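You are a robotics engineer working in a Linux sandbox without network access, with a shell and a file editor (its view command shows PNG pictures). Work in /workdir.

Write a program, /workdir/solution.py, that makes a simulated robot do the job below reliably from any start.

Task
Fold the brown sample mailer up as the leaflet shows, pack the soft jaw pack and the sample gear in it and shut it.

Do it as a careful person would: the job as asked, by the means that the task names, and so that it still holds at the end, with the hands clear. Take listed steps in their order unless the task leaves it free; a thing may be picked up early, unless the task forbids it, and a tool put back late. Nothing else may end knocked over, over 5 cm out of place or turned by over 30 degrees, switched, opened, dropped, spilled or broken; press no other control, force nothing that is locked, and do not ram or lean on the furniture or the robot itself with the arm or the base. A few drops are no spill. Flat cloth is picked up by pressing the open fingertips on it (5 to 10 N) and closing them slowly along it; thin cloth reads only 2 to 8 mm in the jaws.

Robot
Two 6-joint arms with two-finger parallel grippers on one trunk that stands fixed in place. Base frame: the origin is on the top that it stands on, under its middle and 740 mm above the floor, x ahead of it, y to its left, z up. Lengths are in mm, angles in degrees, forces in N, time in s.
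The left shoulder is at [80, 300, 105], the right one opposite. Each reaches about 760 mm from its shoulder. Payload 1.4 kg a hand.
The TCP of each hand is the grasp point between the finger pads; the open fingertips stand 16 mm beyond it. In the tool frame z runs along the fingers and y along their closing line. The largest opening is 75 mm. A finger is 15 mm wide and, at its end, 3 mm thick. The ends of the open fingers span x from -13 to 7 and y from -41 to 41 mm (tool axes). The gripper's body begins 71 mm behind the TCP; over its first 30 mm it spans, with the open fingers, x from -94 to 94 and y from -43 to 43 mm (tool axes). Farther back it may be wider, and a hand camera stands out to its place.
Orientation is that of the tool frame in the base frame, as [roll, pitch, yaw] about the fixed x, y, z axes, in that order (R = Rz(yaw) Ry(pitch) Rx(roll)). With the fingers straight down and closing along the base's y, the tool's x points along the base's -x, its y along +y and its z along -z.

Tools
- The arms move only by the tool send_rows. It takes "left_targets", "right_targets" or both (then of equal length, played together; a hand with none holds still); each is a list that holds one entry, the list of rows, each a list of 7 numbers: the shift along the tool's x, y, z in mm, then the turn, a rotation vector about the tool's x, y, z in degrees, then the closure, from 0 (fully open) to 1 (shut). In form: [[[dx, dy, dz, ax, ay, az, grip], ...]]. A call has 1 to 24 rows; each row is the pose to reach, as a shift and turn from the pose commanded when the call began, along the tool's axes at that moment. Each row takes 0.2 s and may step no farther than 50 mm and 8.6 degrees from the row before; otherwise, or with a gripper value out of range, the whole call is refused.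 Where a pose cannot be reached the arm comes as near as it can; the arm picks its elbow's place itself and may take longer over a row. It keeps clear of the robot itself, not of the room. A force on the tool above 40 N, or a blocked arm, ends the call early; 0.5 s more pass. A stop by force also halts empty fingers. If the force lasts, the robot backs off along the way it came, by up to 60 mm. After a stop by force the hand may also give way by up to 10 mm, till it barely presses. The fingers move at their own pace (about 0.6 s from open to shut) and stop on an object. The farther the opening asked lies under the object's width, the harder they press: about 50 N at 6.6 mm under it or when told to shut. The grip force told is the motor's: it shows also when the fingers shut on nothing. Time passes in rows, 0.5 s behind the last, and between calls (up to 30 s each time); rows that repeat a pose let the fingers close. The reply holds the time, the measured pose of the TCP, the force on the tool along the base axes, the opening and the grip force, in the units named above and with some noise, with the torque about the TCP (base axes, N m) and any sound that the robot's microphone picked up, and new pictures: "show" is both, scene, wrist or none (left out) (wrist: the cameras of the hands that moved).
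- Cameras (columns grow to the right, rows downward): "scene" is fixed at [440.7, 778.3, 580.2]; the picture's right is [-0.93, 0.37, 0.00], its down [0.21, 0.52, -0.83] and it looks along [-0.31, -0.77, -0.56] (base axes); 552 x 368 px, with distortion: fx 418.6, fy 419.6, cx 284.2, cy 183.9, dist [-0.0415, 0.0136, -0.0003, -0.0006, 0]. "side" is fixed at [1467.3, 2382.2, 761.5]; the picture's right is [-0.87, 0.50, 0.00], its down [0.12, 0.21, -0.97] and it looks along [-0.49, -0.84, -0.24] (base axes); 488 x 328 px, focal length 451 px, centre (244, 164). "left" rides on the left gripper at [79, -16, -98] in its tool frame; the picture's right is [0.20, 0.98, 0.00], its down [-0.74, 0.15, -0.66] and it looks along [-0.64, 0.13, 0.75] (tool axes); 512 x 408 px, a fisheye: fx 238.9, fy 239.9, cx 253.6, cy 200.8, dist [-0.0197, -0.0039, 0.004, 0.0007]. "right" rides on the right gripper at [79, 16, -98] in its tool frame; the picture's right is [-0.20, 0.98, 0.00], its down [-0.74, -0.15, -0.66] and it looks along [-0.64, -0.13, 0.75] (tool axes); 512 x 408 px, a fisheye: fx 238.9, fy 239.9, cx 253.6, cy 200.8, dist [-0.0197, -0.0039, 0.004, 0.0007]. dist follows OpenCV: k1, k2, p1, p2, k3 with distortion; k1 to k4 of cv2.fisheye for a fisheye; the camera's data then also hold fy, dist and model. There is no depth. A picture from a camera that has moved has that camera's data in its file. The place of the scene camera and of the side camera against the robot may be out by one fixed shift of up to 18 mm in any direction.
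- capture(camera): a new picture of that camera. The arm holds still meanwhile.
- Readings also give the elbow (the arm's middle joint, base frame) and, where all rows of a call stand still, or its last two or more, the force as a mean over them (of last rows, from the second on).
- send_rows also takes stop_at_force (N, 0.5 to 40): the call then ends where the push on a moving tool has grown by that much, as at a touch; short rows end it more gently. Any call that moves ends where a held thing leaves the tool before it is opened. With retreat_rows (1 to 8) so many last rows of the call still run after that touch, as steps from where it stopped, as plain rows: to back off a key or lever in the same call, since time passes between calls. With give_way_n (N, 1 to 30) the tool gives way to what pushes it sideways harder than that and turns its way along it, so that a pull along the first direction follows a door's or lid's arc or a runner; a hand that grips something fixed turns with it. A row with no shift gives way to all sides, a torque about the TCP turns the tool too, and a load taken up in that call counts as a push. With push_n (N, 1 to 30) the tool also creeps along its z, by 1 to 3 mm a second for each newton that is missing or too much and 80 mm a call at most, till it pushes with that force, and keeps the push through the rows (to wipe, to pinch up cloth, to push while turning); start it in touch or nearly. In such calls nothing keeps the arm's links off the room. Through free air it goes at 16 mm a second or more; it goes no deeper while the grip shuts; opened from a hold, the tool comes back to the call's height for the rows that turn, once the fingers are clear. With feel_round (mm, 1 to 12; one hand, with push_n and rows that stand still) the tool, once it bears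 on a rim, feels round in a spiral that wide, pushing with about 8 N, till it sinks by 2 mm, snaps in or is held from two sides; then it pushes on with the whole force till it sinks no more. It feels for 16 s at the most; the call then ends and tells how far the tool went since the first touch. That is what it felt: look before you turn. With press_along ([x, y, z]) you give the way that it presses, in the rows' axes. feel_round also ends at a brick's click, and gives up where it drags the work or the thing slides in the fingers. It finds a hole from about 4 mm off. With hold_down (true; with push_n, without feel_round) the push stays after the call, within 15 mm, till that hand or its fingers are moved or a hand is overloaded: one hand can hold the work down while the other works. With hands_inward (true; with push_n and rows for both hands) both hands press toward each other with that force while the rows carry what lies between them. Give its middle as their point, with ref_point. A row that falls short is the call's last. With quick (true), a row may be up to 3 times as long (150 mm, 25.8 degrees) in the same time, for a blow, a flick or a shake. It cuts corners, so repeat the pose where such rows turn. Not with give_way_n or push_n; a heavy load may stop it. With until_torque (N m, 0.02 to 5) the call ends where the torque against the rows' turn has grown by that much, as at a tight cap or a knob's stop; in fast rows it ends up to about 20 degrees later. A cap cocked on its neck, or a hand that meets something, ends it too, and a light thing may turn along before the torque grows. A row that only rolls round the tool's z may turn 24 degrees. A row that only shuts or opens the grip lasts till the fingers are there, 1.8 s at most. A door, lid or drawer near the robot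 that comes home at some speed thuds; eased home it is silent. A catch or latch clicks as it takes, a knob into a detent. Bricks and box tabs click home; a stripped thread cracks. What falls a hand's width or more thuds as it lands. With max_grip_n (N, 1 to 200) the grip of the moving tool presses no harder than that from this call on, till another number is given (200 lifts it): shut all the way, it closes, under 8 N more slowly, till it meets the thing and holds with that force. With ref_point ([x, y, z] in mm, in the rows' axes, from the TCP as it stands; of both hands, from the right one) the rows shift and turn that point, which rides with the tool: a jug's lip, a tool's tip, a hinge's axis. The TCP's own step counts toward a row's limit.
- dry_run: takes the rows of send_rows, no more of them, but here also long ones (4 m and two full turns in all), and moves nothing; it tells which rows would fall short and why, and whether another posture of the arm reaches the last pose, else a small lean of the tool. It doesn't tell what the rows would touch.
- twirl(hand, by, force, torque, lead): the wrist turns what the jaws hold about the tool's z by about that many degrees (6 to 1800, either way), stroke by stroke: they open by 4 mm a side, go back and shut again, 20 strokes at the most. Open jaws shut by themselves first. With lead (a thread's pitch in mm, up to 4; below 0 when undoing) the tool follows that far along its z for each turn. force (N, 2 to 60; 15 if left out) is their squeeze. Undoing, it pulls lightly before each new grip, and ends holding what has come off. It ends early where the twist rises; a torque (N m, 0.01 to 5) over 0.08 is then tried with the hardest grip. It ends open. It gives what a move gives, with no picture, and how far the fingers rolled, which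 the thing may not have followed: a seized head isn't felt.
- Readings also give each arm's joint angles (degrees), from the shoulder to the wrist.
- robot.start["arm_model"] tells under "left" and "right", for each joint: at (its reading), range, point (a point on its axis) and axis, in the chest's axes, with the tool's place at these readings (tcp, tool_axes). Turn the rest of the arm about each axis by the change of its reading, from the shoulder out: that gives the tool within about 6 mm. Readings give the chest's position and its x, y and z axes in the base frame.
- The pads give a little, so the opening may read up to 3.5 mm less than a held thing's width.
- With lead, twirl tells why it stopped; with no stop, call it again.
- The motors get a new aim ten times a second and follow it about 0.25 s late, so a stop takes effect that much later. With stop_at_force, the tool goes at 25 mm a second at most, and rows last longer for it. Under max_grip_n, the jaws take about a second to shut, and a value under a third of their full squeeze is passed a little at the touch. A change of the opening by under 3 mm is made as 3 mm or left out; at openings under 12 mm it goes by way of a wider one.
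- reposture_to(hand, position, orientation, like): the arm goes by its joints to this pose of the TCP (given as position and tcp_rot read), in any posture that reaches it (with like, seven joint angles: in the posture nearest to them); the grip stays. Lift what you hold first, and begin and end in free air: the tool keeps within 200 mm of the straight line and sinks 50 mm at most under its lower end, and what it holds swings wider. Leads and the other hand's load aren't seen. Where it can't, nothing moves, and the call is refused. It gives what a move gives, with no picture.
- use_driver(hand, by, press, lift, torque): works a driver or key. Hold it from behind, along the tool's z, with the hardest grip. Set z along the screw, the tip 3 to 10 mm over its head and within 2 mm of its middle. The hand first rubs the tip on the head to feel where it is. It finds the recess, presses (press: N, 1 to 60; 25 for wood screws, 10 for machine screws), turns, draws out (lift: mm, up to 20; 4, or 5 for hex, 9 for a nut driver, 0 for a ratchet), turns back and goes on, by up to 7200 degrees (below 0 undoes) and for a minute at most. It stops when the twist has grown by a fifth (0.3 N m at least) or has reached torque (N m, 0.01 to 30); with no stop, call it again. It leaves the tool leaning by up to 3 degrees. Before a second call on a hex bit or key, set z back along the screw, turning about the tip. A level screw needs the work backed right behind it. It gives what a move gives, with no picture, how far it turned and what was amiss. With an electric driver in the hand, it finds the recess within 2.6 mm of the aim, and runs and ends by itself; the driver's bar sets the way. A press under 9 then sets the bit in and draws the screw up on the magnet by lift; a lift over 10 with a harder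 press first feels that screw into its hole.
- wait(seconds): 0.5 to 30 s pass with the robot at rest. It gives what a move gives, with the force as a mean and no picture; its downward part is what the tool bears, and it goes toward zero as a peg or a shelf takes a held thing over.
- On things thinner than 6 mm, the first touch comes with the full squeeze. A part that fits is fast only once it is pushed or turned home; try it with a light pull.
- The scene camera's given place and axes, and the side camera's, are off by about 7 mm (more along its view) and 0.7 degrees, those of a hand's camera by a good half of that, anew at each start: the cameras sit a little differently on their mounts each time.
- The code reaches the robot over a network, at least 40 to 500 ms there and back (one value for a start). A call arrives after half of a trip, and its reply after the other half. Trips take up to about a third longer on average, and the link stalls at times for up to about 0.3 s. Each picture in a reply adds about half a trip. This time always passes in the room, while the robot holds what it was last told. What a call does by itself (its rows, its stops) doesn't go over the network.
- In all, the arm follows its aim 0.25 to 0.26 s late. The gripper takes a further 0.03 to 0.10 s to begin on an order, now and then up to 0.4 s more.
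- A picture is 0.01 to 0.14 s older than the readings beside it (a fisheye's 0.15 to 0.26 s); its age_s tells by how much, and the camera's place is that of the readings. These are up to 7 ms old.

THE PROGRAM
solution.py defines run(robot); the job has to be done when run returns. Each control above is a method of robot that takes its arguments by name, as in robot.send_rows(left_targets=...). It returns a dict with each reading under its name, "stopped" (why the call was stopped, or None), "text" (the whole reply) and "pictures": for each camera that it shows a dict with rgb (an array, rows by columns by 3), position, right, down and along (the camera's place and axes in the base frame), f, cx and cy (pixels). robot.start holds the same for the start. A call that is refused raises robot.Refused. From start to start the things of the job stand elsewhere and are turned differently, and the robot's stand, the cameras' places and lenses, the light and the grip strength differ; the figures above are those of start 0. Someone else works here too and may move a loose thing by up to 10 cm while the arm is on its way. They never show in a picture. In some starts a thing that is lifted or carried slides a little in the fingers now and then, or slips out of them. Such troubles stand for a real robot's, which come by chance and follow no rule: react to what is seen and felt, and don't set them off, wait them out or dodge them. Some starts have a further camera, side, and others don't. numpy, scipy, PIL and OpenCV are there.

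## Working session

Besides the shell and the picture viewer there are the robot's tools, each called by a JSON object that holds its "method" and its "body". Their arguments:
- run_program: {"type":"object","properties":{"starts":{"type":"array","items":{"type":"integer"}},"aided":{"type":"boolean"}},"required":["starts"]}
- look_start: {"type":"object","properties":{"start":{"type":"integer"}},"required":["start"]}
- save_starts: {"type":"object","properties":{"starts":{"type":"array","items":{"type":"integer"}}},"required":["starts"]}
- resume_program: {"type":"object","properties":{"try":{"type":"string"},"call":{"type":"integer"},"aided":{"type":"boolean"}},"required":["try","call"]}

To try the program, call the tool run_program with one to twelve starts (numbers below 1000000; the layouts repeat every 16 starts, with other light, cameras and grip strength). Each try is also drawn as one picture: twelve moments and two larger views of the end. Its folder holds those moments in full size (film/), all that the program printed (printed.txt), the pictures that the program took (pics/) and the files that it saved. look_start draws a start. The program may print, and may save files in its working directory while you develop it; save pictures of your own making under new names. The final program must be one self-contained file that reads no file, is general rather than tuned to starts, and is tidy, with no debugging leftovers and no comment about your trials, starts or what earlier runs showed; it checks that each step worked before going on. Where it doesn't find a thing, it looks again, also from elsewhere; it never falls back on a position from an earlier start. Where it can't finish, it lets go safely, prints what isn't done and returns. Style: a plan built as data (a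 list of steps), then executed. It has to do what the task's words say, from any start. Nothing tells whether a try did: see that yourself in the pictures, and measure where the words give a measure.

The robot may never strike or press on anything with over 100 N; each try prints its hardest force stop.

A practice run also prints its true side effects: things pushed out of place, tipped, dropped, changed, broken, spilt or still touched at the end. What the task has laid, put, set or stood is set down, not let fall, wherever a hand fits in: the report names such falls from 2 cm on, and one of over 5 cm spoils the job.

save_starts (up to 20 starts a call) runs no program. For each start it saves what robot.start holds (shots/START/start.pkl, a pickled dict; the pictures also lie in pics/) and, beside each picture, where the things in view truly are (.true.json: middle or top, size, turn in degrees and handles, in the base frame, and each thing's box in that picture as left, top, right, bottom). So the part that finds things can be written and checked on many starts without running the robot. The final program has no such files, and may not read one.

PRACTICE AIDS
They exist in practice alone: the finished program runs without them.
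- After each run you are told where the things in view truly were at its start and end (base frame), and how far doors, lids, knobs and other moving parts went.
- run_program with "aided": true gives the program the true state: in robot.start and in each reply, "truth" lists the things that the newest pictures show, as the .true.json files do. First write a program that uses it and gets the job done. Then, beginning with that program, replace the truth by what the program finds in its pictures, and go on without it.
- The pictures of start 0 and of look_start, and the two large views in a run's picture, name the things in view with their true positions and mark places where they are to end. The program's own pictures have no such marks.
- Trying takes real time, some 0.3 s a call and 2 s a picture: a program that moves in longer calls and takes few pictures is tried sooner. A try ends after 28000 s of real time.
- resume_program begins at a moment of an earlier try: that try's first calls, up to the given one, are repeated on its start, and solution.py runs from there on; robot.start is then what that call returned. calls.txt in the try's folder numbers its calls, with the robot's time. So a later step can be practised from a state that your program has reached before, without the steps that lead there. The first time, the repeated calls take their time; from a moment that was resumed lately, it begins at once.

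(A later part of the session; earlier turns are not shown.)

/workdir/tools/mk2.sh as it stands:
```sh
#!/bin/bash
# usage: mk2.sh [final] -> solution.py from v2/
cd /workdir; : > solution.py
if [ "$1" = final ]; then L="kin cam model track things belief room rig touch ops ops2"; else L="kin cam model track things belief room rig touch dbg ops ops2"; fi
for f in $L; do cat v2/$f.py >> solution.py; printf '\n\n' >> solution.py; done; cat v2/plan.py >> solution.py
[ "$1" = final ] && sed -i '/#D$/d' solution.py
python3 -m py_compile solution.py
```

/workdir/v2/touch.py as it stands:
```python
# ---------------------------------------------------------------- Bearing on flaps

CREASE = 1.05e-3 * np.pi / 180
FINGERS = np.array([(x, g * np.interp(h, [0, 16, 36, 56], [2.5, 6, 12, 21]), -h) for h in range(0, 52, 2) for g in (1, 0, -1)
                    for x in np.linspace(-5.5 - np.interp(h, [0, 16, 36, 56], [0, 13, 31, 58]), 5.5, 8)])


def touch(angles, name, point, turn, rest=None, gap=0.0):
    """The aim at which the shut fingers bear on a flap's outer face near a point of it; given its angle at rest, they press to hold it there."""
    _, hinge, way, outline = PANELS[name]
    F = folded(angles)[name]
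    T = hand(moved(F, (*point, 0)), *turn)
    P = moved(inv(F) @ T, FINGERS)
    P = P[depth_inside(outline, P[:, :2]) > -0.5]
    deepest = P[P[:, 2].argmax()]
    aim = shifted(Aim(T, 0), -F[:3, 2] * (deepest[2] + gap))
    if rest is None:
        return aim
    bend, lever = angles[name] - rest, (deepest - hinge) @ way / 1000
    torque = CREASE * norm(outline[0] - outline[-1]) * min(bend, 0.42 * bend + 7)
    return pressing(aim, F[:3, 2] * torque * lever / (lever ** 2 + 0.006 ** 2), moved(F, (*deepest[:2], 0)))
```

```bash
cd /workdir && cat v2/ops.py
```

```text
# ---------------------------------------------------------------- Steps: getting about and looking

PIVOT, SIDEWAYS, FACING = (285, 35), (260, 100, 90), (285, 0, 180)
WATCH = [((300, 300, 120), 75, 25, 10), ((280, 200, 140), 85, 15, 10), ((400, 230, 130), 105, 30, 10), ((260, 220, 120), 50, 25, 10)]


def spoke(deg):
    return np.array([np.cos(np.radians(deg)), 0, np.sin(np.radians(deg))])


def worker(g):
    """With the front wall towards the robot: the hand on the mailer's side g."""
    return "right" if g > 0 else "left"


def side_part(g, part):
    return f"{'left' if g > 0 else 'right'} {part}"


def go_watch(rig, s, point, yaw, ahead, aside):
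    """Turns the open hand inward at a point given for the left hand."""
    g = SIGN[s]
    aim = rig.on_table(hand(np.multiply(point, (1, g, 1)), -g * yaw, ahead, g * aside), 75)
    if any(apart(rig.aim(s).T, aim.T) > 5) or rig.width[s] < 75:
        rig.travel(s, aim)


def park(rig, *sides):
    for s in sides:
        go_watch(rig, s, *WATCH[0])


def approach(rig, s, aim, **options):
    """Goes to an aim near the card, and makes sure that the mailer is where it was."""
    rig.travel(s, aim, **options)
    if not rig.look(s) and not rig.look(OTHER[s]):
        raise Trouble("the mailer is not where it was")


def hold(rig, s, aim, force):
    rig.travel(s, raised(aim, 25))
    rig.move({s: [raised(aim, 4), aim, pressing(aim, -force * Z)]}, 10)


def let_go(rig, s, z=50):
    aim = Aim(rig.aim(s).T, rig.width[s])
    rig.move({s: [aim, raised(aim, 6), raised(aim, z)]})


def release(rig, s, width=30, away=None):
    """Opens the fingers and draws them back, or shifts them away."""
    aim = Aim(rig.aim(s).T, rig.width[s])
    free = aim._replace(width=width)
    rig.move({s: [aim, free, free, free, backed(free, 65) if away is None else shifted(free, away)]})


def grip_card(rig, s, around, name):
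    """Brings the open fingers round a flap, and shuts them on it."""
    rig.move({s: [around]})
    rig.shut(s)
    if not 1 < rig.opening(s) < 5:
        rig.belief.loosen([name], 25)
        raise Trouble(f"the {s} hand has no hold of the {name}")


def find_mailer(rig):
    """Each hand finds the flat blank and sees it from several sides, which tells the errors of its arm."""
    rig.belief.put((250, 0, 0), 100, 30)
    for s, g in SIGN.items():
        views = []
        for watch in WATCH[1:] + WATCH[:1]:
            go_watch(rig, s, *watch)
            views.append(rig.picture(s))
            if rig.seek(views[-1:], 130, 60) or rig.seek(views[-1:], 160, 180):
                break
        else:
            return False
        for x, y, z, *turn in [(285, 170, 90, 80, 15, 0), (335, 150, 70, 115, 20, 15), (255, 160, 70, 55, 10, -15), (315, 150, 60, 90, 25, 0)]:
            go_watch(rig, s, (x, y + 0.6 * g * rig.belief.place()[1], z), *turn)
            views.append(rig.picture(s))
            rig.study(views[-1])
        park(rig, s)
        if not rig.belief.see_fingertips(views):
            return False
    return all([rig.look(s) for s in SIDES])


def locate(rig):
    """Finds the mailer again after it may have been moved."""
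    rig.belief.shake(6, 3)
    for watch in WATCH[:1] + WATCH[2:]:
        for s in SIDES:
            go_watch(rig, s, *watch)
        views = [rig.picture(s) for s in SIDES]
        if all([rig.study(view) for view in views]) or rig.seek(views, 40, 15) or rig.seek(views, 130, 45):
            return
    raise Trouble("the mailer is not to be found")


def fold_angle(rig, name, *sides):
    """The angle of a fold; if it has yet to be seen, these hands look from where they are, and then both from elsewhere."""
    first = sides[0] if sides else "left"
    for s, watch in [(s, None) for s in sides] + [(s, watch) for watch in WATCH for s in (first, OTHER[first])]:
        if name not in rig.belief.unsure():
            break
        if watch:
            park(rig, OTHER[s])
            go_watch(rig, s, *watch)
        rig.look(s)
    if name in rig.belief.unsure():
        raise Trouble(f"the {name} is not to be seen")
    return rig.belief.angles()[name]


def stations(start, goal):
    """The places that the mailer passes on its way: it makes large turns where its flaps have room."""
    turn = wrapped(goal[2] - start[2])
    stops = [start, (*PIVOT, start[2] + turn / 3), (*PIVOT, start[2] + turn), (*goal[:2], start[2] + turn)]
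    stops = np.array(stops if abs(turn) > 25 else stops[::3], float)
    return np.vstack([np.linspace(a, b, 2 + int(max(norm((b - a)[:2]) / 15, abs(b - a)[2] / 5)))[1:] for a, b in zip(stops, stops[1:])])


def carry(rig, places):
    """Takes the standing front wall between the fingers, and slides the mailer along these places as far as one grip allows."""
    M, rest = rig.belief.mailer(), fold_angle(rig, "front")

    def grasp(g, y, ahead, wall=90, width=0):
        return mirrored(Aim(hand((57, y, 1.5) + 36 * spoke(wall), 90, ahead), width), g)

    def around(*grip):
        return grasp(*grip, rest, 40)

    def path(*grip):
        return [Aim(inv(M) @ place_at(*p) @ grasp(*grip).T, 0) for p in places]

    def reach(s, *grip):
        ease = np.minimum.accumulate([20, rig.ease(s, [around(*grip), raised(around(*grip), 45)])] + [
            rig.ease(s, [aim, raised(aim, 45)]) for aim in path(*grip)])[2:]
        return (ease > 6).sum(), ease[max((ease > 6).sum() - 1, 0)]

    (count, _), s, *grip = max((reach(s, g, y, ahead), s, g, y, ahead) for s in SIDES for g in (1, -1) for y, ahead in ((-35, 8), (35, 8), (-45, 20)))
    if not count:
        raise Trouble("the front wall is out of reach")
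    rig.note(f"carry {s} {grip} {count}/{len(places)}")  #D
    park(rig, OTHER[s])
    approach(rig, s, raised(around(*grip), 45), max_grip_n=30)
    grip_card(rig, s, around(*grip), "front")
    M = rig.belief.mailer()
    rig.move({s: [grasp(*grip)] + path(*grip)[:count]}, 20, 6.5)
    rig.belief.x[Belief.PLACE] = places[count - 1]
    rig.belief.shake(4, 2)
    rig.belief.loosen(["front", "back"], 3)
    rig.move({s: [grasp(*grip, 84)] + [around(*grip)] * 3 + [raised(around(*grip), 45)]})
    if not rig.look(s):
        locate(rig)


def bring(rig, goal, mm):
    """Slides the mailer to a place, unless it is within so many mm of it and a third as many degrees."""
    for _ in range(5):
        place = rig.belief.place()
        if norm(place[:2] - goal[:2]) < mm and abs(wrapped(place[2] - goal[2])) < mm / 3:
            return True
        carry(rig, stations(place, goal))
    raise Trouble("the mailer does not come to its place")


# ---------------------------------------------------------------- Steps: the walls

# edge: a frame on a flap's edge, with x outward. length: from there to the flap's crease. way: which way round the hand is.
# shut: the opening to ask for, which squeezes the flap without letting the finger jump out of the crease.
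Pinch = namedtuple("Pinch", "edge length shut way ahead", defaults=[0])


def pinch(P, angle, width, down=0, lift=0, inward=0, low=0, out=0):
    """One fingertip is at the flap's edge, the other in its crease."""
    F = P.edge @ pose(p=(out - P.length, 0, CARD)) @ pose(rot(Y, np.degrees((CARD + low) / P.length) - angle))
    aim = pressing(Aim(F @ hand((P.length / 2, 0, P.ahead / 12), 90 * P.way, P.ahead), width), -down * Z, F[:3, 3])
    return pressing(aim, F[:3, 2] * lift - F[:3, 0] * inward, moved(F, X * P.length))


def pinch_up(rig, name, ways, angle):
    """Tilts a flat flap up by its edge and its crease until it keeps a bend, so that a finger can get under it; ways are hands with pinches."""
    ways = sorted(ways, key=lambda way: -rig.ease(way[0], [pinch(way[1], 0, 60), pinch(way[1], angle, 60), raised(pinch(way[1], 12, 60), 35)]))
    s, P = ways[rig.attempt // 3 % len(ways)]
    rig.note(f"{s} {P.edge[:2, 3]} {P.way}")  #D
    wide, shut = P.length + (1, 3, 0)[rig.attempt % 3], P.shut - rig.attempt % 2
    park(rig, OTHER[s])
    approach(rig, s, raised(pinch(P, 12, 75), 35), max_grip_n=50)
    rig.move({s: [raised(pinch(P, 0, wide, out=5), 8)]}, 15)
    rig.move({s: [pinch(P, 0, wide, low=1.5, out=5), pinch(P, 0, wide, 0, -2, 0, 1.5, 5)]}, 4, max_grip_n=11)
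    for out in (-7, -11, -15):
        rig.move({s: [pinch(P, 0, wide, 0, -2, 1.2, 1.5, out)]}, 4)
        pushed = (inv(P.edge) @ rig.tips(s))[:3, 3] * (1, 1, 0) + X * wide / 2
        rig.note(f"at{pushed[0]:.1f}")  #D
        if pushed[0] < -3:
            break
    P = P._replace(edge=P.edge @ pose(p=pushed))
    rig.move({s: [pinch(P, 0, wide, 5, -2, 2, 1), pinch(P, 0, wide, 16, -2, 2.5, 0.5)] + [pinch(P, 0, shut, 16, -2, 2.5, 0.5)] * 4})
    rig.note(f"w{rig.opening(s)} z{rig.tips(s)[2, 3]:.1f}")  #D
    rig.belief.feel_height(s, rig.joints(s), 0)
    rig.move({s: [pinch(P, a, shut, 16, a / 20, 3) for a in (angle / 2, angle)]}, 60, 5, max_grip_n=13)
    rig.wait(4)
    rig.note(f"w{rig.opening(s)} g{rig.last[s + '_grasp_force']}")  #D
    held = rig.last[s + "_grasp_force"] > 3
    free = pinch(P, angle, 75)
    rig.move({s: [pinch(P, angle, shut, 8), pressing(free, -3 * Z), free, raised(free, 5), raised(pinch(P, angle - 10, 75), 45)]})
    rig.belief.shake(6, 2)
    rig.belief.expect(name, *((0.4 * angle, 2.5) if held else (3, 6)))
    return rig.look(s) and held or fold_angle(rig, name, s) > 0.3 * angle


def lift_front(rig):
    return pinch_up(rig, "front", [(s, Pinch(pose(p=(117.5, y, 0)), 60.5, 54.3, way)) for s in SIDES for y in (-70, -35, 35, 70) for way in (1, -1)], 38)


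def lift_tuck(rig):
    return pinch_up(rig, "tuck", [("right", Pinch(pose(rot(Z, 180), (-283, y, 0)), 56, 48, 1, 8)) for y in (-30, 0, 30)], 32)


def lift_side(rig, g):
    return pinch_up(rig, side_part(g, "inner"), [(worker(g), Pinch(pose(rot(Z, 90 * g), (36, 225.7 * g, 0)), 58.5, 52.5, g, 10))], 33)


def raise_front(rig):
    """One hand holds the base, the other bends the front wall far beyond upright, since it springs back."""
    if fold_angle(rig, "front") > 70:
        return True
    if fold_angle(rig, "front") < 8 and not lift_front(rig):
        return False
    rest, top = fold_angle(rig, "front"), 136 + 2 * rig.attempt

    def push(g, angle, bearing=True):
        p = (57, -50, 1.5) + np.interp(angle, [60, 110], [60, 54]) * spoke(angle) + 1.5 * spoke(angle - 90) - np.interp(angle, [0, 20, 60, 110], [-4, 15, 14, -2]) * Z
        aim = Aim(hand(p, 90, np.interp(angle, [60, 130], [28, 20])) @ pose(p=(0, 37.5, 0)), 75)
        force = (0.1 + (angle - rest) / 35) * spoke(angle + 90) - np.interp(angle, [40, 90], [4.5, 0]) * X
        return mirrored(pressing(aim, force * bearing, p), g)

    def ease(s, holder):
        return min(rig.ease(s, [push(-SIGN[s], a) for a in (20, 90, top)]), rig.ease(OTHER[s], [holder]), 20)

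    ways = [(s, mirrored(Aim(hand((-45, 62, 3), yaw, 34), 75), -SIGN[s])) for yaw in (-90, -105) for s in SIDES]
    s, holder = max(ways, key=lambda way: ease(*way))
    g = -SIGN[s]
    park(rig, OTHER[s])
    approach(rig, s, shifted(push(g, rest - 3, False), (15, 0, 50)))
    hold(rig, OTHER[s], holder, 18)
    rig.belief.expect("front", 78, 6)
    rig.move({s: [shifted(push(g, rest - 3, False), (12, 0, 0))]}, 20)
    rig.move({s: [push(g, rest)] * 4}, 10)
    rig.spy(s, "butt")  #D
    rig.move({s: [push(g, a) for a in np.linspace(rest, 50, 9)]}, 10)
    rig.spy(s, "50")  #D
    rig.move({s: [push(g, a) for a in np.linspace(50, top, 10)]}, 10)
    rig.wait(5)
    back = [push(g, a, False) for a in np.arange(top, 65, -12)]
    rig.move({s: back + [shifted(back[-1], (12, 0, 0)), shifted(back[-1], (12, 0, 45))]}, 20)
    let_go(rig, OTHER[s], 70)
    rig.belief.shake(3, 2)
    rig.belief.loosen(["left front ear", "right front ear"], 3)
    return fold_angle(rig, "front", OTHER[s], s) > 66


def raise_back(rig):
    """While the left hand holds the base, the shut right one swings tuck flap and lid up until they stay, and then bends the back wall far over."""
    rest, y, top = fold_angle(rig, "back"), -55, 156
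    if rig.attempt and rest < 8 and fold_angle(rig, "tuck") < 8 and not lift_tuck(rig):
        return False
    holder = Aim(hand((18, y, 3), -90, 0, -27), 0)

    def push(angle, bearing=True, force=0):
        lean = 90 - np.interp(angle, [32, 47, 70, 90, 138], [22, 18, 26, 38, 52])
        return pressing(touch({"back": angle}, "back", (-109, y), (-90, 0, lean), 0 if bearing else None), force * spoke(-66))

    def poke(x, z, slope):
        return Aim(hand((x, y, z), -90, 0, 90 - slope), 0)

    rig.travel("left", raised(holder, 70))
    first = 32 if rest < 45 else rest - 8
    approach(rig, "right", poke(-300, 50, 45) if rest < 45 else shifted(push(first, False), (-60, 0, 20)))
    hold(rig, "left", holder, 16)
    for name, angle, doubt in [("back", 87, 6), ("lid", -24, 7), ("tuck", 5, 7), ("left back ear", -35, 9), ("right back ear", -35, 9)]:
        rig.belief.expect(name, angle, doubt)
    if rest < 45:
        rig.move({"right": [poke(*p) for p in [(-296, 8, 36), (-288, 3, 36), (-268, 3, 36), (-258, 35, 25), (-230, 72, 18)]]}, 12)
        rig.move({"right": [poke(*p) for p in [(-195, 102, 16), (-152, 128, 16), (-96, 150, 22), (-44, 150, 30)]]}, 15)
        rig.wait(3)
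        rig.spy("right", "swung")  #D
        rig.move({"right": [poke(*p) for p in [(-96, 150, 22), (-160, 120, 16), (-205, 70, 16), (-200, 22, 22)]]})
        rig.spy("right", "left")  #D
    rig.move({"right": [push(first, False)]}, 15)
    rig.spy("right", "in")  #D
    rig.move({"right": [push(a) for a in np.linspace(first, 130, 12)]}, 10)
    rig.move({"right": [push(top, force=27)]}, 10)
    for force in (30, 33):
        rig.move({"right": [push(top, force=force)] * 3}, 10)
        rig.spy("right", "squashed")  #D
        x, _, z = rig.tips("right")[:3, 3]
        if z < 0.46 * (x + 57):
            break
    rig.wait(2.5)
    back = [push(a, False) for a in np.linspace(top, 72, 6)]
    rig.move({"right": back + [shifted(back[-1], (-60, 0, 20)), poke(-220, 120, 60), poke(-280, 140, 60)]}, 20)
    let_go(rig, "left", 70)
    rig.belief.shake(3, 2)
    park(rig, "right", "left")
    return 85 - rig.attempt < fold_angle(rig, "back", "left", "right") < 97


def fold_ear(rig, g, wall):
    s, name, top = worker(g), side_part(g, wall + " ear"), {"front": 143, "back": 151}[wall] + 2 * rig.attempt
    upright, rest = rig.belief.angles()[wall], rig.belief.angles()[name]
    start, end = {"front": ((88, 312, -5, -24), (78, 299, 46, -26)), "back": ((-92, 153, -9, 48), (-80, 153, 30, 28))}[wall]

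    def push(angle, gap=0):
        x, *turn = np.add(start, np.subtract(end, start) * max(angle, 0) / top)
        angles = {wall: upright + np.interp(angle, [0, 45, 90, top], [0, 7, 3, -6]) * (not gap), f"left {wall} ear": angle}
        return mirrored(touch(angles, f"left {wall} ear", (x, 138), turn, None if gap else rest, gap), g)

    first, free = max(rest, -15), push(70, 6)
    behind = shifted(push(first, 13), (first - rest) * np.array([-0.85, -0.25 * g, 0]))
    rig.travel(s, shifted(behind, (0, 45 * g, 12)) if wall == "back" and rest < 30 else raised(backed(behind, 30), 55))
    rig.belief.expect(name, 87, 6)
    rig.move({s: [behind]})
    rig.move({s: [push(a) for a in np.linspace(first, top, 11)]}, 12)
    rig.wait(4)
    rig.move({s: [push(120, 0.1), push(90, 0.1), free, raised(backed(free, 30), 45)]})
    rig.belief.shake(2, 1)
    rig.belief.loosen([wall], 4)
    rig.look(s)


def fold_ears(rig, g):
    """The far hand holds the base while the hand on side g bends both ears in."""
    s, holder = worker(-g), mirrored(Aim(hand((6, -29, 3), 90, 33, 5), 0), g)
    walls = [wall for wall in ("back", "front") if fold_angle(rig, side_part(g, wall + " ear")) < 83]
    park(rig, worker(g))
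    approach(rig, s, shifted(holder, (10, -50 * g, 110)))
    hold(rig, s, holder, 16)
    for wall in walls:
        fold_ear(rig, g, wall)
    let_go(rig, s, 40)
    rig.move({s: [shifted(holder, (10, -50 * g, 110))]})
    return all(fold_angle(rig, side_part(g, wall + " ear"), s) > 83 - 2 * rig.attempt for wall in walls)


def hold_front(rig, g, y, lean):
    """The hand that isn't on side g takes the front wall, sets it at an angle and presses it down."""
    s = worker(-g)

    def grasp(wall, width=0, down=0):
        aim = Aim(pose(rot(Y, 90 - wall), (57, -y, 1.5)) @ hand((0, 0, 34), 90, 35), width)
        return mirrored(pressing(aim, -down * Z, (57, 10 - y, 0)), g)

    approach(rig, s, backed(grasp(fold_angle(rig, "front"), 30), 60), max_grip_n=40)
    grip_card(rig, s, grasp(rig.belief.angles()["front"], 30), "front")
    rig.move({s: [grasp(lean), grasp(lean, 0, 12)]})
    rig.belief.expect("front", lean, 3)
    rig.belief.shake(3, 1)


def hold_ears(rig, g):
    """The hand that isn't on side g clamps both ears on its own side, so that neither the front nor the back wall can lean out."""
    s = worker(-g)

    def grasp(wall, width=0, down=0, x=-22, z=26):
        T = pose(rot(Y, wall - 90), (-57, 0, 0)) @ hand((x + 57, 96.5, z), 180, 22)
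        return mirrored(pressing(Aim(T, width), -down * Z, (x, 84, 0)), -g)

    park(rig, s)
    hold_front(rig, -g, 30, 87)
    approach(rig, s, raised(grasp(fold_angle(rig, "back"), 30), 55), max_grip_n=16)
    grip_card(rig, s, grasp(rig.belief.angles()["back"], 30), side_part(-g, "back ear"))
    if rig.belief.angles()["back"] > 89.5:
        rig.move({s: [grasp(rig.belief.angles()["back"] - 1.5 - rig.attempt / 2)] * 6}, 4)
    else:
        rig.move({s: [grasp(92, 0, 10)] * 6 + [grasp(92, 0, 2)]}, 4)
        if rig.tips(s)[2, 3] > grasp(86).T[2, 3]:
            raise Trouble("the back wall does not come upright")
    if os.path.exists("/workdir/low"): rig.move({s: [grasp(85)] * 6}, 4)  #D
    rig.spy(s, "righted")  #D
    rig.move({s: [Aim(rig.aim(s).T, 20)] * 3}, max_grip_n=45)
    grip_card(rig, s, grasp(90, 20, 0, -2, 14), side_part(-g, "front ear"))
    rig.move({s: [grasp(90, 0, 10, -2, 14)]})
    for name, angle in [("back", 87), (side_part(-g, "front ear"), 89), (side_part(-g, "back ear"), 89)]:
        rig.belief.expect(name, angle, 3)
    release(rig, OTHER[s])
    rig.spy(s, "clamped")  #D


# Rolling a side in: the leading fingertip's y and z, the hand's lean, the opening, and the force along y and z.
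ROLL = np.array([(242, 5, 48, 0, 0, 0), (210, 3, 49, 0, 0, 0), (190, 50, 55, 0, 0, 0.3), (150, 86, 55, 45, -0.2, 0), (112, 96, 55, 58, -0.4, -0.2),
                 (85, 95, 52, 60, -0.5, -0.4), (62, 86, 43, 60, -0.4, -0.9), (50, 55, 17, 56, -0.2, -1.5), (71, 30, 0, 32, -0.6, -1.5), (90, 21, 0, 10, -1, -1)])


def row_at(table, u):
    return [np.interp(u, range(len(table)), column) for column in table.T]


def roll(g, u):
    y, z, lean, width, *force = row_at(ROLL, u)
    x, ahead = (np.interp(u, [1, 4, 6, 8], values) for values in ([15, 29, 24, -34], [0, 12, 21, 48]))
    T = pose(rot(X, -lean), (x, y, z)) @ hand((0, 0, 0), 180, ahead)
    return mirrored(pressing(Aim(T @ pose(p=(0, -width / 2, 0)), width), (0, *force)), g)


def roll_over(rig, g):
    """Lifts the outer wall, rolls the inner wall over the ears, and squeezes and presses the two; gives whether the tabs have clicked."""
    s = worker(g)

    def astride(z, down=0):
        """The shut fingers lie along both sides of the wall, and the palm's edge is over its top."""
        return mirrored(pressing(Aim(hand((-34, 95, z), 180, 48), 0), -down * Z, (40, 93, 65)), g)

    rig.belief.expect(side_part(g, "outer"), 50, 20)
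    rig.move({s: [roll(g, 0)]})
    rig.move({s: [roll(g, u) for u in np.linspace(0, 5, 21)[1:]]}, 12)
    rig.spy(s, "roll5")  #D
    rig.belief.expect(side_part(g, "top"), 35, 4.5)
    rig.belief.expect(side_part(g, "inner"), 60, 20)
    rig.move({s: [roll(g, u) for u in np.linspace(5, 9, 17)[1:]]}, 12)
    rig.spy(s, "roll9")  #D
    holder, clicks, z = rig.aim(OTHER[s]), rig.clicks, 20
    for turn in range(6):
        try:
            rig.move({s: [astride(z)] * 5}, max_grip_n=50)
            rig.spy(s, "squeezed")  #D
            together = rig.opening(s) < 11
            rig.move({s: [astride(z)] * 3}, max_grip_n=5)
            if together:
                z = 11
                rig.move({s: [astride(z, min(22 + 2 * turn, 27))] * 4}, 12)
                rig.spy(s, "pressed")  #D
                if rig.clicks < clicks + 2:
                    # With the far hand's grip relaxed, the side's top can set the walls square.
                    holder = Aim(holder.T, 0)
                    rig.move({OTHER[s]: [holder] * 3}, max_grip_n=4)
                    rig.spy(s, "freed")  #D
                    rig.move({s: [rig.aim(s)] * 4}, max_grip_n=50)
                rig.move({s: [astride(z, 2)]}, max_grip_n=5)
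        except Trouble:
            # The jolt of the wall as it snaps in can stop a call.
            rig.move({OTHER[s]: [holder]})
            together = False
        if together and rig.clicks > clicks + 1:
            break
    release(rig, s, 40)
    return rig.clicks > clicks


def roll_side(rig, g):
    """The far hand keeps the front and back walls upright, but not so far in that the side's top would land on them, while the side is rolled."""
    s, first = worker(g), rig.belief.angles()[side_part(-g, "outer")] < 80
    if fold_angle(rig, side_part(g, "outer")) > 80:
        return True
    if fold_angle(rig, side_part(g, "outer")) < 7:
        if fold_angle(rig, side_part(g, "inner")) < 7 and not lift_side(rig, g):
            return False
        if min(fold_angle(rig, side_part(g, wall + " ear")) for wall in ("front", "back")) < 79 and not fold_ears(rig, g):
            return False
    park(rig, s)
    if first:
        hold_ears(rig, g)
    else:
        hold_front(rig, g, 55, 88)
    approach(rig, s, raised(roll(g, 0), 50), max_grip_n=15)
    rig.note(f"walls {rig.belief.angles()['front']:.1f} {rig.belief.angles()['back']:.1f}")  #D
    if (not first or rig.belief.angles()["back"] < 90.4) and roll_over(rig, g):
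        for part in ("outer", "top", "inner", "front ear", "back ear"):
            rig.belief.expect(side_part(g, part), 90, 1.5)
        for name in ("front", "back"):
            rig.belief.expect(name, 89, 2)
    elif first:
        rig.belief.expect("front", 70, 8)
    if first:
        for wall in ("front", "back"):
            rig.belief.expect(side_part(-g, wall + " ear"), 87, 4)
    release(rig, OTHER[s])
    rig.belief.shake(4, 2)
    park(rig, s)
    if not rig.look(s):
        locate(rig)
    return fold_angle(rig, side_part(g, "outer")) > 80
```

```bash
cd /workdir && cat v2/ops2.py v2/plan.py
```

```text
# ---------------------------------------------------------------- Steps: the things to pack

JAWS = 66
SEARCH = [((290, 365, 125), 75, 5, 15), ((230, 200, 110), 60, 0, 0), ((380, 350, 110), 90, 0, 10), ((250, 400, 110), 50, 5, 10), ((280, 150, 130), 85, 15, 10)]


def find(rig, thing):
    """Seeks a thing on the table, first on the side where it was last seen; gives the picture that shows it."""
    y = rig.things.get(thing, (0, 1 if thing is PACK else -1))[1]
    for watch in SEARCH:
        for s in sorted(SIDES, key=lambda s: -SIGN[s] * y):
            park(rig, OTHER[s])
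            go_watch(rig, s, *watch)
            view = rig.picture(s)
            merit, place = find_thing(view, thing, (230, SIGN[s] * max(220, SIGN[s] * y - 120)), 260)
            if merit > 0.78:
                rig.things[thing] = place
                return view
    raise Trouble(f"the {thing.name} is not to be found")


def over(rig, place, z, lean, width):
    return rig.on_table(hand((*place[:2], z), place[2], lean), width)


def glide(rig, a, b, lean):
    """From one place to another, just clear of the table; what lies between the robot's feet first comes out ahead."""
    ahead = np.r_[max(a[0], 160), a[1:]]
    return [over(rig, place, 13, lean, 0) for place in [*np.linspace(a, ahead, 3)[1:], *np.linspace(ahead, b, 7)[1:]]]


def best_grip(rig, thing, lean, goal):
    """How to take a thing and glide it to the place that goal(hand, yaw) gives: how easy it is, the hand, and the hand's place and yaw."""
    x, y, yaw = rig.things[thing]
    ways = [(s, np.array([x, y, wrapped(yaw + turn)])) for s in SIDES for turn in thing.turns]
    ways = [(rig.ease(s, [over(rig, p, z, lean, JAWS) for p in (at, goal(s, at[2])) for z in (6, 70)] + glide(rig, at, goal(s, at[2]), lean), card=True), s, at)
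            for s, at in ways]
    whim = np.random.default_rng(rig.attempt)
    return max(ways, key=lambda way: min(way[0], 14) - abs(way[2][2]) / 40 + SIGN[way[1]] * y / 100 + whim.uniform(0, 2 * rig.attempt))


def take(rig, thing, s, at, lean):
    """Looks at the thing from above, and takes it; gives the hand's place and yaw."""
    def seen(within):
        merit, place = find_thing(rig.picture(s), thing, at, 130)
        if merit > 0.6:
            rig.things[thing] = place
            turn = wrapped(2 * (place[2] - at[2])) / 2 if thing is PACK else 0
            rig.note(f"{thing.name[-4:]} {merit:.2f} {place[:2] - at[:2]}")  #D
            if norm(place[:2] - at[:2]) < within and abs(turn) < 15:
                return np.r_[place[:2], at[2] + turn]
        raise Trouble(f"the {thing.name} is not where it was")

    park(rig, OTHER[s])
    rig.travel(s, over(rig, at, 70, lean, JAWS), max_grip_n=25)
    at = seen(22)
    rig.move({s: [over(rig, at, 35, lean, JAWS)]}, 15)
    at = (at + seen(12)) / 2
    rig.move({s: [over(rig, at, 6, lean, JAWS)]}, 12)
    rig.shut(s)
    rig.held[s] = thing
    convey(rig, s, [over(rig, at, 13, lean, 0)], 7)
    del rig.things[thing]
    return at


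def convey(rig, s, aims, mm):
    rig.move({s: aims}, mm)
    if abs(rig.opening(s) + 1 - rig.held[s].size[1]) > 6:
        raise Trouble(f"the {rig.held.pop(s).name} is not in the fingers")


def put_down(rig, s, aim, up=50):
    """Sets what is held down with a light press, and draws the opened fingers away."""
    free = aim._replace(width=rig.held[s].size[1] + 12)
    convey(rig, s, [aim, pressing(aim, -3 * Z), pressing(aim, -3 * Z)], 6)
    del rig.held[s]
    rig.move({s: [raised(free, 1)] * 3 + [backed(free, 30), raised(free, up)]}, 15)


def swept(rig, points):
    """How near the blank comes to each point while it is turned round."""
    places = np.vstack([rig.belief.place(), stations(rig.belief.place(), SIDEWAYS), stations(SIDEWAYS, FACING)])
    return cKDTree(np.vstack([moved(place_at(*place), EDGE_PLACE)[:, :2] for place in places])).query(points)[0]


def footprint(thing, place):
    return moved(place_at(*place), [(x * k, y * k, 0) for x, y in thing.outline for k in (0.35, 1)])[:, :2]


def set_aside(rig, thing, view):
    """Moves a thing to a bare spot beside the mailer's way, from where it is easy to pack."""
    g = np.sign(rig.things[thing][1])
    spots = np.array([(x, g * y) for x in range(280, 321, 10) for y in range(300, 391, 10)], float)
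    cost = (200 * litter(view, spots, 46, footprint(thing, rig.things[thing])) + np.maximum(thing.size[0] / 2 + 40 - swept(rig, spots), 0)
            + norm(spots - (295, 320 * g), axis=1) / 12)

    def goal(s, yaw):
        return np.r_[spots[cost.argmin()], 0 if thing is PACK else np.clip(yaw, -70, 70)]

    (_, s, at), lean = max(((best_grip(rig, thing, lean, goal), lean) for lean in (0, -15, 15, -28, 28)), key=lambda way: min(way[0][0], 8))
    at = take(rig, thing, s, at, lean)
    place = goal(s, at[2])
    rig.note(f"aside {place}")  #D
    convey(rig, s, glide(rig, at, place, lean), 18)
    put_down(rig, s, over(rig, place, 6, lean, 0))
    rig.things[thing] = place


def clear_away(rig, thing):
    """Sees to it that a thing lies out of the way of the turning blank and of the hands."""
    for _ in range(3):
        view = find(rig, thing)
        if swept(rig, footprint(thing, rig.things[thing])).min() > 32:
            return True
        set_aside(rig, thing, view)
    return False


def packed(rig, thing):
    """Looks into the box: whether the thing lies on its bottom."""
    for s in sorted(SIDES, key=lambda s: norm(rig.tips(s)[:2, 3])):
        park(rig, OTHER[s])
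        rig.travel(s, Aim(hand((-5, -30 * SIGN[s], 110), 180, 22), 75))
        view = rig.picture(s)
        rig.study(view)
        merit, place = find_thing(view, thing, rig.belief.place(), 100, CARD)
        rig.note(f"inside {merit:.2f}")  #D
        if merit > 0.45 and (abs(moved(inv(rig.belief.mailer()), (*place[:2], 0))[:2]) < (45, 75)).all():
            rig.inside[thing] = moved(inv(rig.belief.mailer()), (*place[:2], 0))[1]
            return True
    return False


def pack(rig, thing):
    lean = 28
    if rig.attempt and packed(rig, thing):
        return True

    def beside(s, yaw=None):
        x, y, turn = rig.belief.place()
        return np.array([max(x, 290), y + 225 * SIGN[s], wrapped(turn + 180)])

    for _ in range(3):
        view = find(rig, thing)
        ease, s, at = best_grip(rig, thing, lean, beside)
        if ease > 2:
            break
        set_aside(rig, thing, view)
    x, y = (-3, 30) if thing is PACK else (-6, 32)
    y *= -np.sign(sum(rig.inside.values())) or -SIGN[s]

    def inside(z, shift=0):
        return Aim(hand((x + shift, y, z), 180, lean), 0)

    park(rig, OTHER[s])
    approach(rig, s, inside(115)._replace(width=75))
    at = take(rig, thing, s, at, lean)
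    convey(rig, s, glide(rig, at, beside(s), lean) + [over(rig, beside(s), 88, lean, 0), inside(88)], 25)
    for shift in (0, 7, -7, 13, -13):
        convey(rig, s, [inside(85, shift), inside(56, shift), inside(56, shift)], 12)
        rig.note(f"z{rig.tips(s)[2, 3]:.0f} w{rig.opening(s)}")  #D
        if rig.tips(s)[2, 3] < 61:
            convey(rig, s, [inside(18, shift)], 14)
            put_down(rig, s, inside(8, shift), 100)
            return packed(rig, thing)
    raise Trouble(f"the {thing.name} does not go into the box")


# ---------------------------------------------------------------- Steps: the lid


def lid_frame(angle):
    """On the lid's crease, with z along the lid and x towards its inner side."""
    return pose(rot(Y, angle), (-57, 0, 63))


def inspect(rig, name, s):
    """The angle of a fold of the lid, seen from close beside the box, first by this hand."""
    for s, *where in [(s, (10, -140, 120), 172, 10, -40), (OTHER[s], (10, -140, 120), 172, 10, -40), (s, (40, -135, 115), 160, 18, -32)]:
        rig.travel(s, mirrored(Aim(hand(*where), 0), SIGN[s]))
        if rig.look(s) and name not in rig.belief.unsure():
            break
    return fold_angle(rig, name)


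def hold_lid(rig, g):
    """The hand that isn't on side g takes the lid by its top and presses the box down through it."""
    s = worker(-g)

    def grasp(lid, width=0, down=0, ahead=0):
        F = lid_frame(lid)
        T = pose(rot(Y, -8), moved(F, (ahead, -50, 98))) @ hand((0, 0, 0), 90, 52)
        return mirrored(pressing(Aim(T, width), -down * F[:3, 2]), g)

    approach(rig, s, shifted(grasp(fold_angle(rig, "lid"), 50, ahead=3), (-5, -50 * g, 14)), max_grip_n=50)
    grip_card(rig, s, grasp(rig.belief.angles()["lid"], 50, ahead=3), "lid")
    rig.move({s: [grasp(-10), grasp(-10, 0, 6)]})
    rig.belief.expect("lid", -10, 3)
    rig.belief.shake(2, 1)


def fold_wing(rig, g):
    """Bends a wing round until it lies almost flat on the lid, so that it springs back no farther than square."""
    s, F, name = worker(g), lid_frame(-10), side_part(g, "wing")

    def push(angle, width=70, bearing=True, radius=32):
        way = np.array([np.sin(np.radians(angle)), np.cos(np.radians(angle)), 0])
        p = (0, 87, 70) + radius * way
        aim = Aim(F @ hand(p, np.interp(angle, [45, 135], [250, 264]), 63) @ pose(p=(0, -width / 2, 0)), width)
        force = F[:3, :3] @ np.cross(way, Z) * np.interp(angle, [0, 135], [0.3, 3.3]) * bearing
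        return mirrored(pressing(aim, force, moved(F, p)), g)

    rest = inspect(rig, name, s) if name in rig.belief.unsure() else rig.belief.angles()[name]
    park(rig, s)
    hold_lid(rig, g)
    behind, free = push(max(rest - 35, -45), 50 if rest < 45 else 70, False, 44), push(80, 70, False)
    approach(rig, s, shifted(behind, (0, 70 * g, 20)), max_grip_n=50)
    rig.belief.expect(name, 90, 7)
    rig.move({s: [shifted(behind, (0, 40 * g, 0)), behind]})
    rig.move({s: [push(a) for a in np.linspace(rest - 10, 135, 9)] + [push(140, 45), push(148, 30, False)] + [push(155, 17 - 3 * rig.attempt, False)] * 2}, 10)
    rig.wait(4)
    rig.spy(s, "wing held")  #D
    rig.move({s: [push(135, 45, False), push(110, 70, False), free, shifted(free, (0, 50 * g, 10))]}, 15)
    release(rig, OTHER[s], 50, (-5, -50 * g, 14))
    rig.belief.expect("lid", -18, 6)
    rig.belief.shake(3, 2)
    return inspect(rig, name, s) > 85


def hold_side(rig, g):
    """The hand that isn't on side g presses on the top of its side wall."""
    s, holder = worker(-g), mirrored(Aim(hand((-10, -94.5, 65), 172, 10, -40), 0), g)
    park(rig, OTHER[s])
    approach(rig, s, backed(holder, 70))
    hold(rig, s, holder, 18)
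    rig.note(f"holder {rig.tips(s)[:3, 3]}")  #D
    if rig.tips(s)[2, 3] < 54:
        raise Trouble(f"the {s} hand has slid off the side wall")


def bend_tuck(rig, g):
    s = worker(g)

    def grasp(lid, tuck, width=0, torque=0):
        F = lid_frame(lid) @ pose(rot(Y, tuck), (0, 0, 109.5))
        return mirrored(Aim(F @ hand((0, 12, 24), 270, 45), width, np.array([(0, 0, 0), (0, torque, 0)])), g)

    def around():
        return grasp(rig.belief.angles()["lid"] - 4, min(rig.belief.angles()["tuck"] + 18, 60), 50)

    fold_angle(rig, "tuck")
    hold_side(rig, g)
    approach(rig, s, shifted(around(), (0, 105 * g, 0)), max_grip_n=40)
    grip_card(rig, s, around(), "tuck")
    rig.belief.expect("tuck", 60, 7)
    rig.belief.expect("lid", -20, 6)
    rig.move({s: [grasp(-25, 50, 0, 0.1), grasp(-30, 80, 0, 0.15), grasp(-32, 108, 0, 0.2)]})
    rig.wait(4)
    rig.spy(s, "bent")  #D
    rig.move({s: [grasp(-28, 85), grasp(-24, 65)]})
    release(rig, s, 40)
    let_go(rig, OTHER[s])
    rig.belief.shake(2, 1)
    return inspect(rig, "tuck", OTHER[s]) > 50


# Shutting: the angles of lid and tuck flap, how far up the lid the rear fingertip bears, the hand's tilt, the opening, and the push on each.
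SHUT = np.array([(-20, 61, 92, -2, 70, 0, 0), (10, 61, 94, -8, 75, 0.8, 0), (44, 61, 94, -12, 75, 1.3, 0), (46, 61, 86, -9, 56, 1.4, 0),
                 (48, 88, 84, 10, 45, 0.6, 2.4), (52, 111, 84, 30, 36, 1.8, 4.1), (62, 111, 84, 39, 36.5, 2, 4.1), (69, 106, 84, 42, 38.5, 1.8, 3.5),
                 (74, 100, 86, 30, 60, 3, 0), (88, 90, 92, 5, 70, 4, 0), (90, 90, 92, 5, 70, 12, 0)])


def shut_lid(rig, g):
    """One finger lowers the lid while the other bends the tuck flap in, so that it passes inside the front wall."""
    s, rest = worker(g), fold_angle(rig, "lid")

    def push(u, gap=0.0):
        lid, tuck, up, tilt, width, on_lid, on_tuck = row_at(SHUT, u)
        F = lid_frame(max(rest, lid) if u >= 1 else np.interp(u, [0, 1], [rest, max(rest, lid)]))
        p = moved(F, (-1.5 - gap, np.interp(u, [1, 2], [45, 5]), up))
        T = pose(rot(Y, tilt), p) @ hand((width / 2, 0, 3), 270, np.interp(u, [1, 2], [55, 35]))
        return mirrored(pressing(Aim(T, width), on_lid * spoke(-lid) + on_tuck * spoke(-lid - tuck)), g)

    hold_side(rig, g)
    approach(rig, s, shifted(push(0, 15), (0, 85 * g, 0)), max_grip_n=20)
    rig.belief.expect("lid", 70, 15)
    rig.move({s: [push(0, 15)]})
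    rig.move({s: [push(u) for u in np.linspace(0, 5, 16)[1:]]}, 12)
    trim = push(5).T[:3, 3] - rig.tips(s)[:3, 3]
    rig.spy(s, "shut5")  #D
    rig.move({s: [shifted(push(u), trim) for u in np.linspace(5, 7, 7)[1:]]}, 12)
    rig.spy(s, "shut7")  #D
    rig.move({s: [shifted(push(u), trim) for u in np.linspace(7, 10, 10)[1:]]}, 12)
    rig.wait(4)
    let_go(rig, s, 60)
    let_go(rig, OTHER[s])
    rig.belief.expect("lid", 88, 15)
    rig.belief.expect("tuck", 88, 3)
    rig.belief.shake(3, 2)
    park(rig, s)
    rig.wait(5)
    shut = inspect(rig, "lid", OTHER[s]) > 86
    if not shut:
        rig.belief.expect("tuck", 65, 12)
    park(rig, *SIDES)
    return shut
# ---------------------------------------------------------------- The plan

# action gives whether it has worked. place: where the mailer has to lie for it.
Step = namedtuple("Step", "what action args place tries", defaults=[(), None, 4])

PLAN = [
    Step("find the mailer", find_mailer, tries=2),
    Step("make room on the side of the soft jaw pack", clear_away, (PACK,), tries=6),
    Step("make room on the side of the sample gear", clear_away, (GEAR,), tries=6),
    Step("lift the front wall", lift_front, tries=12),
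    Step("stand the front wall up", raise_front),
    Step("lift the tuck flap", lift_tuck, (), SIDEWAYS, 12),
    Step("stand the back wall up", raise_back, (), SIDEWAYS),
    Step("lift the edge of the first side", lift_side, (-1,), FACING, 12),
    Step("lift the edge of the second side", lift_side, (1,), FACING, 12),
    Step("fold in the ears of the second side", fold_ears, (1,), FACING),
    Step("fold in the ears of the first side", fold_ears, (-1,), FACING),
    Step("roll in the first side", roll_side, (-1,), FACING, 6),
    Step("roll in the second side", roll_side, (1,), FACING, 6),
    Step("pack the soft jaw pack", pack, (PACK,), FACING, 6),
    Step("pack the sample gear", pack, (GEAR,), FACING, 6),
    Step("fold in the first wing", fold_wing, (1,), FACING),
    Step("fold in the second wing", fold_wing, (-1,), FACING),
    Step("bend the tuck flap", bend_tuck, (1,), FACING),
    Step("shut the lid", shut_lid, (1,), FACING),
]


def free_hands(rig):
    """Sets down what is held, opens the fingers a little and draws them back."""
    for s in sorted(SIDES, key=lambda s: rig.load[s].any()):
        try:
            here = Aim(rig.tips(s), rig.width[s])
            if s in rig.held and rig.opening(s) > 30:
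                rig.move({s: [shifted(here, ((0, 185 * -SIGN[s], here.T[2, 3]) - here.T[:3, 3]) * (here.T[2, 3] > 50))]})
                put_down(rig, s, raised(rig.aim(s), 7 - here.T[2, 3]))
            elif norm(here.T[:3, 3] * (1, 1, 2)) < 330 or here.T[2, 3] < 60:
                free = here._replace(width=min(rig.opening(s) + 20, 75))
                rig.move({s: [here, free, free, backed(free, 50)]}, 12)
        except Trouble:
            pass
        rig.held.pop(s, None)


def carry_out(rig, step):
    """Tries a step until it has worked; after a trouble the hands let go and the mailer is sought again."""
    lost, slack, before = False, 18, rig.belief.angles()
    for rig.attempt in range(step.tries):
        try:
            if lost:
                free_hands(rig)
                changed = [name for name, angle in rig.belief.angles().items() if abs(angle - before[name]) > 6]
                rig.belief.loosen([*rig.belief.unsure(), *changed], 25)
                if step.action is not find_mailer:
                    locate(rig)
            lost, before = False, rig.belief.angles()
            if step.place:
                bring(rig, step.place, slack)
            if step.action(rig, *step.args):
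                return True
            print(f"  failed {rig.n}", rig.status())  #D
        except Trouble as trouble:
            print(f"Could not {step.what} yet: {trouble}.")
            print(f"  {rig.n}", rig.status())  #D
            lost, slack = True, 7 if isinstance(trouble, OutOfReach) else 18
        rig.tries = getattr(rig, "tries", 0) + 1  #D
        if os.path.exists("/workdir/impatient") and rig.attempt + 1 >= int(open("/workdir/impatient").read() or (5 if step.tries > 6 else 3)): break  #D
    return False


def run(robot):
    rig = Rig(robot)
    for k, step in enumerate(PLAN):
        if k < getattr(rig, "next", 0): continue  #D
        rig.next, rig.tag = k, step.what; rig.mark(k)  #D
        if k and os.path.exists("/workdir/stop.txt") and k >= int(open("/workdir/stop.txt").read()): return  #D
        if not carry_out(rig, step):
            print("Not done: " + "; ".join(later.what for later in PLAN[k:]) + ".")
            free_hands(rig)
            return
        print(f"{k}@{rig.n}", rig.status())  #D
        if os.path.exists("/workdir/probe.py"): exec(open("/workdir/probe.py").read(), dict(globals(), rig=rig, k=k))  #D
    print("The mailer is folded, packed and shut.")
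_run = run  #D
def run(robot):  #D
    try: _run(robot)  #D
    finally: Rig.save(None)  #D
```

```bash
cd /workdir && : > impatient && tools/mk2.sh
```

```text
(no output)
```

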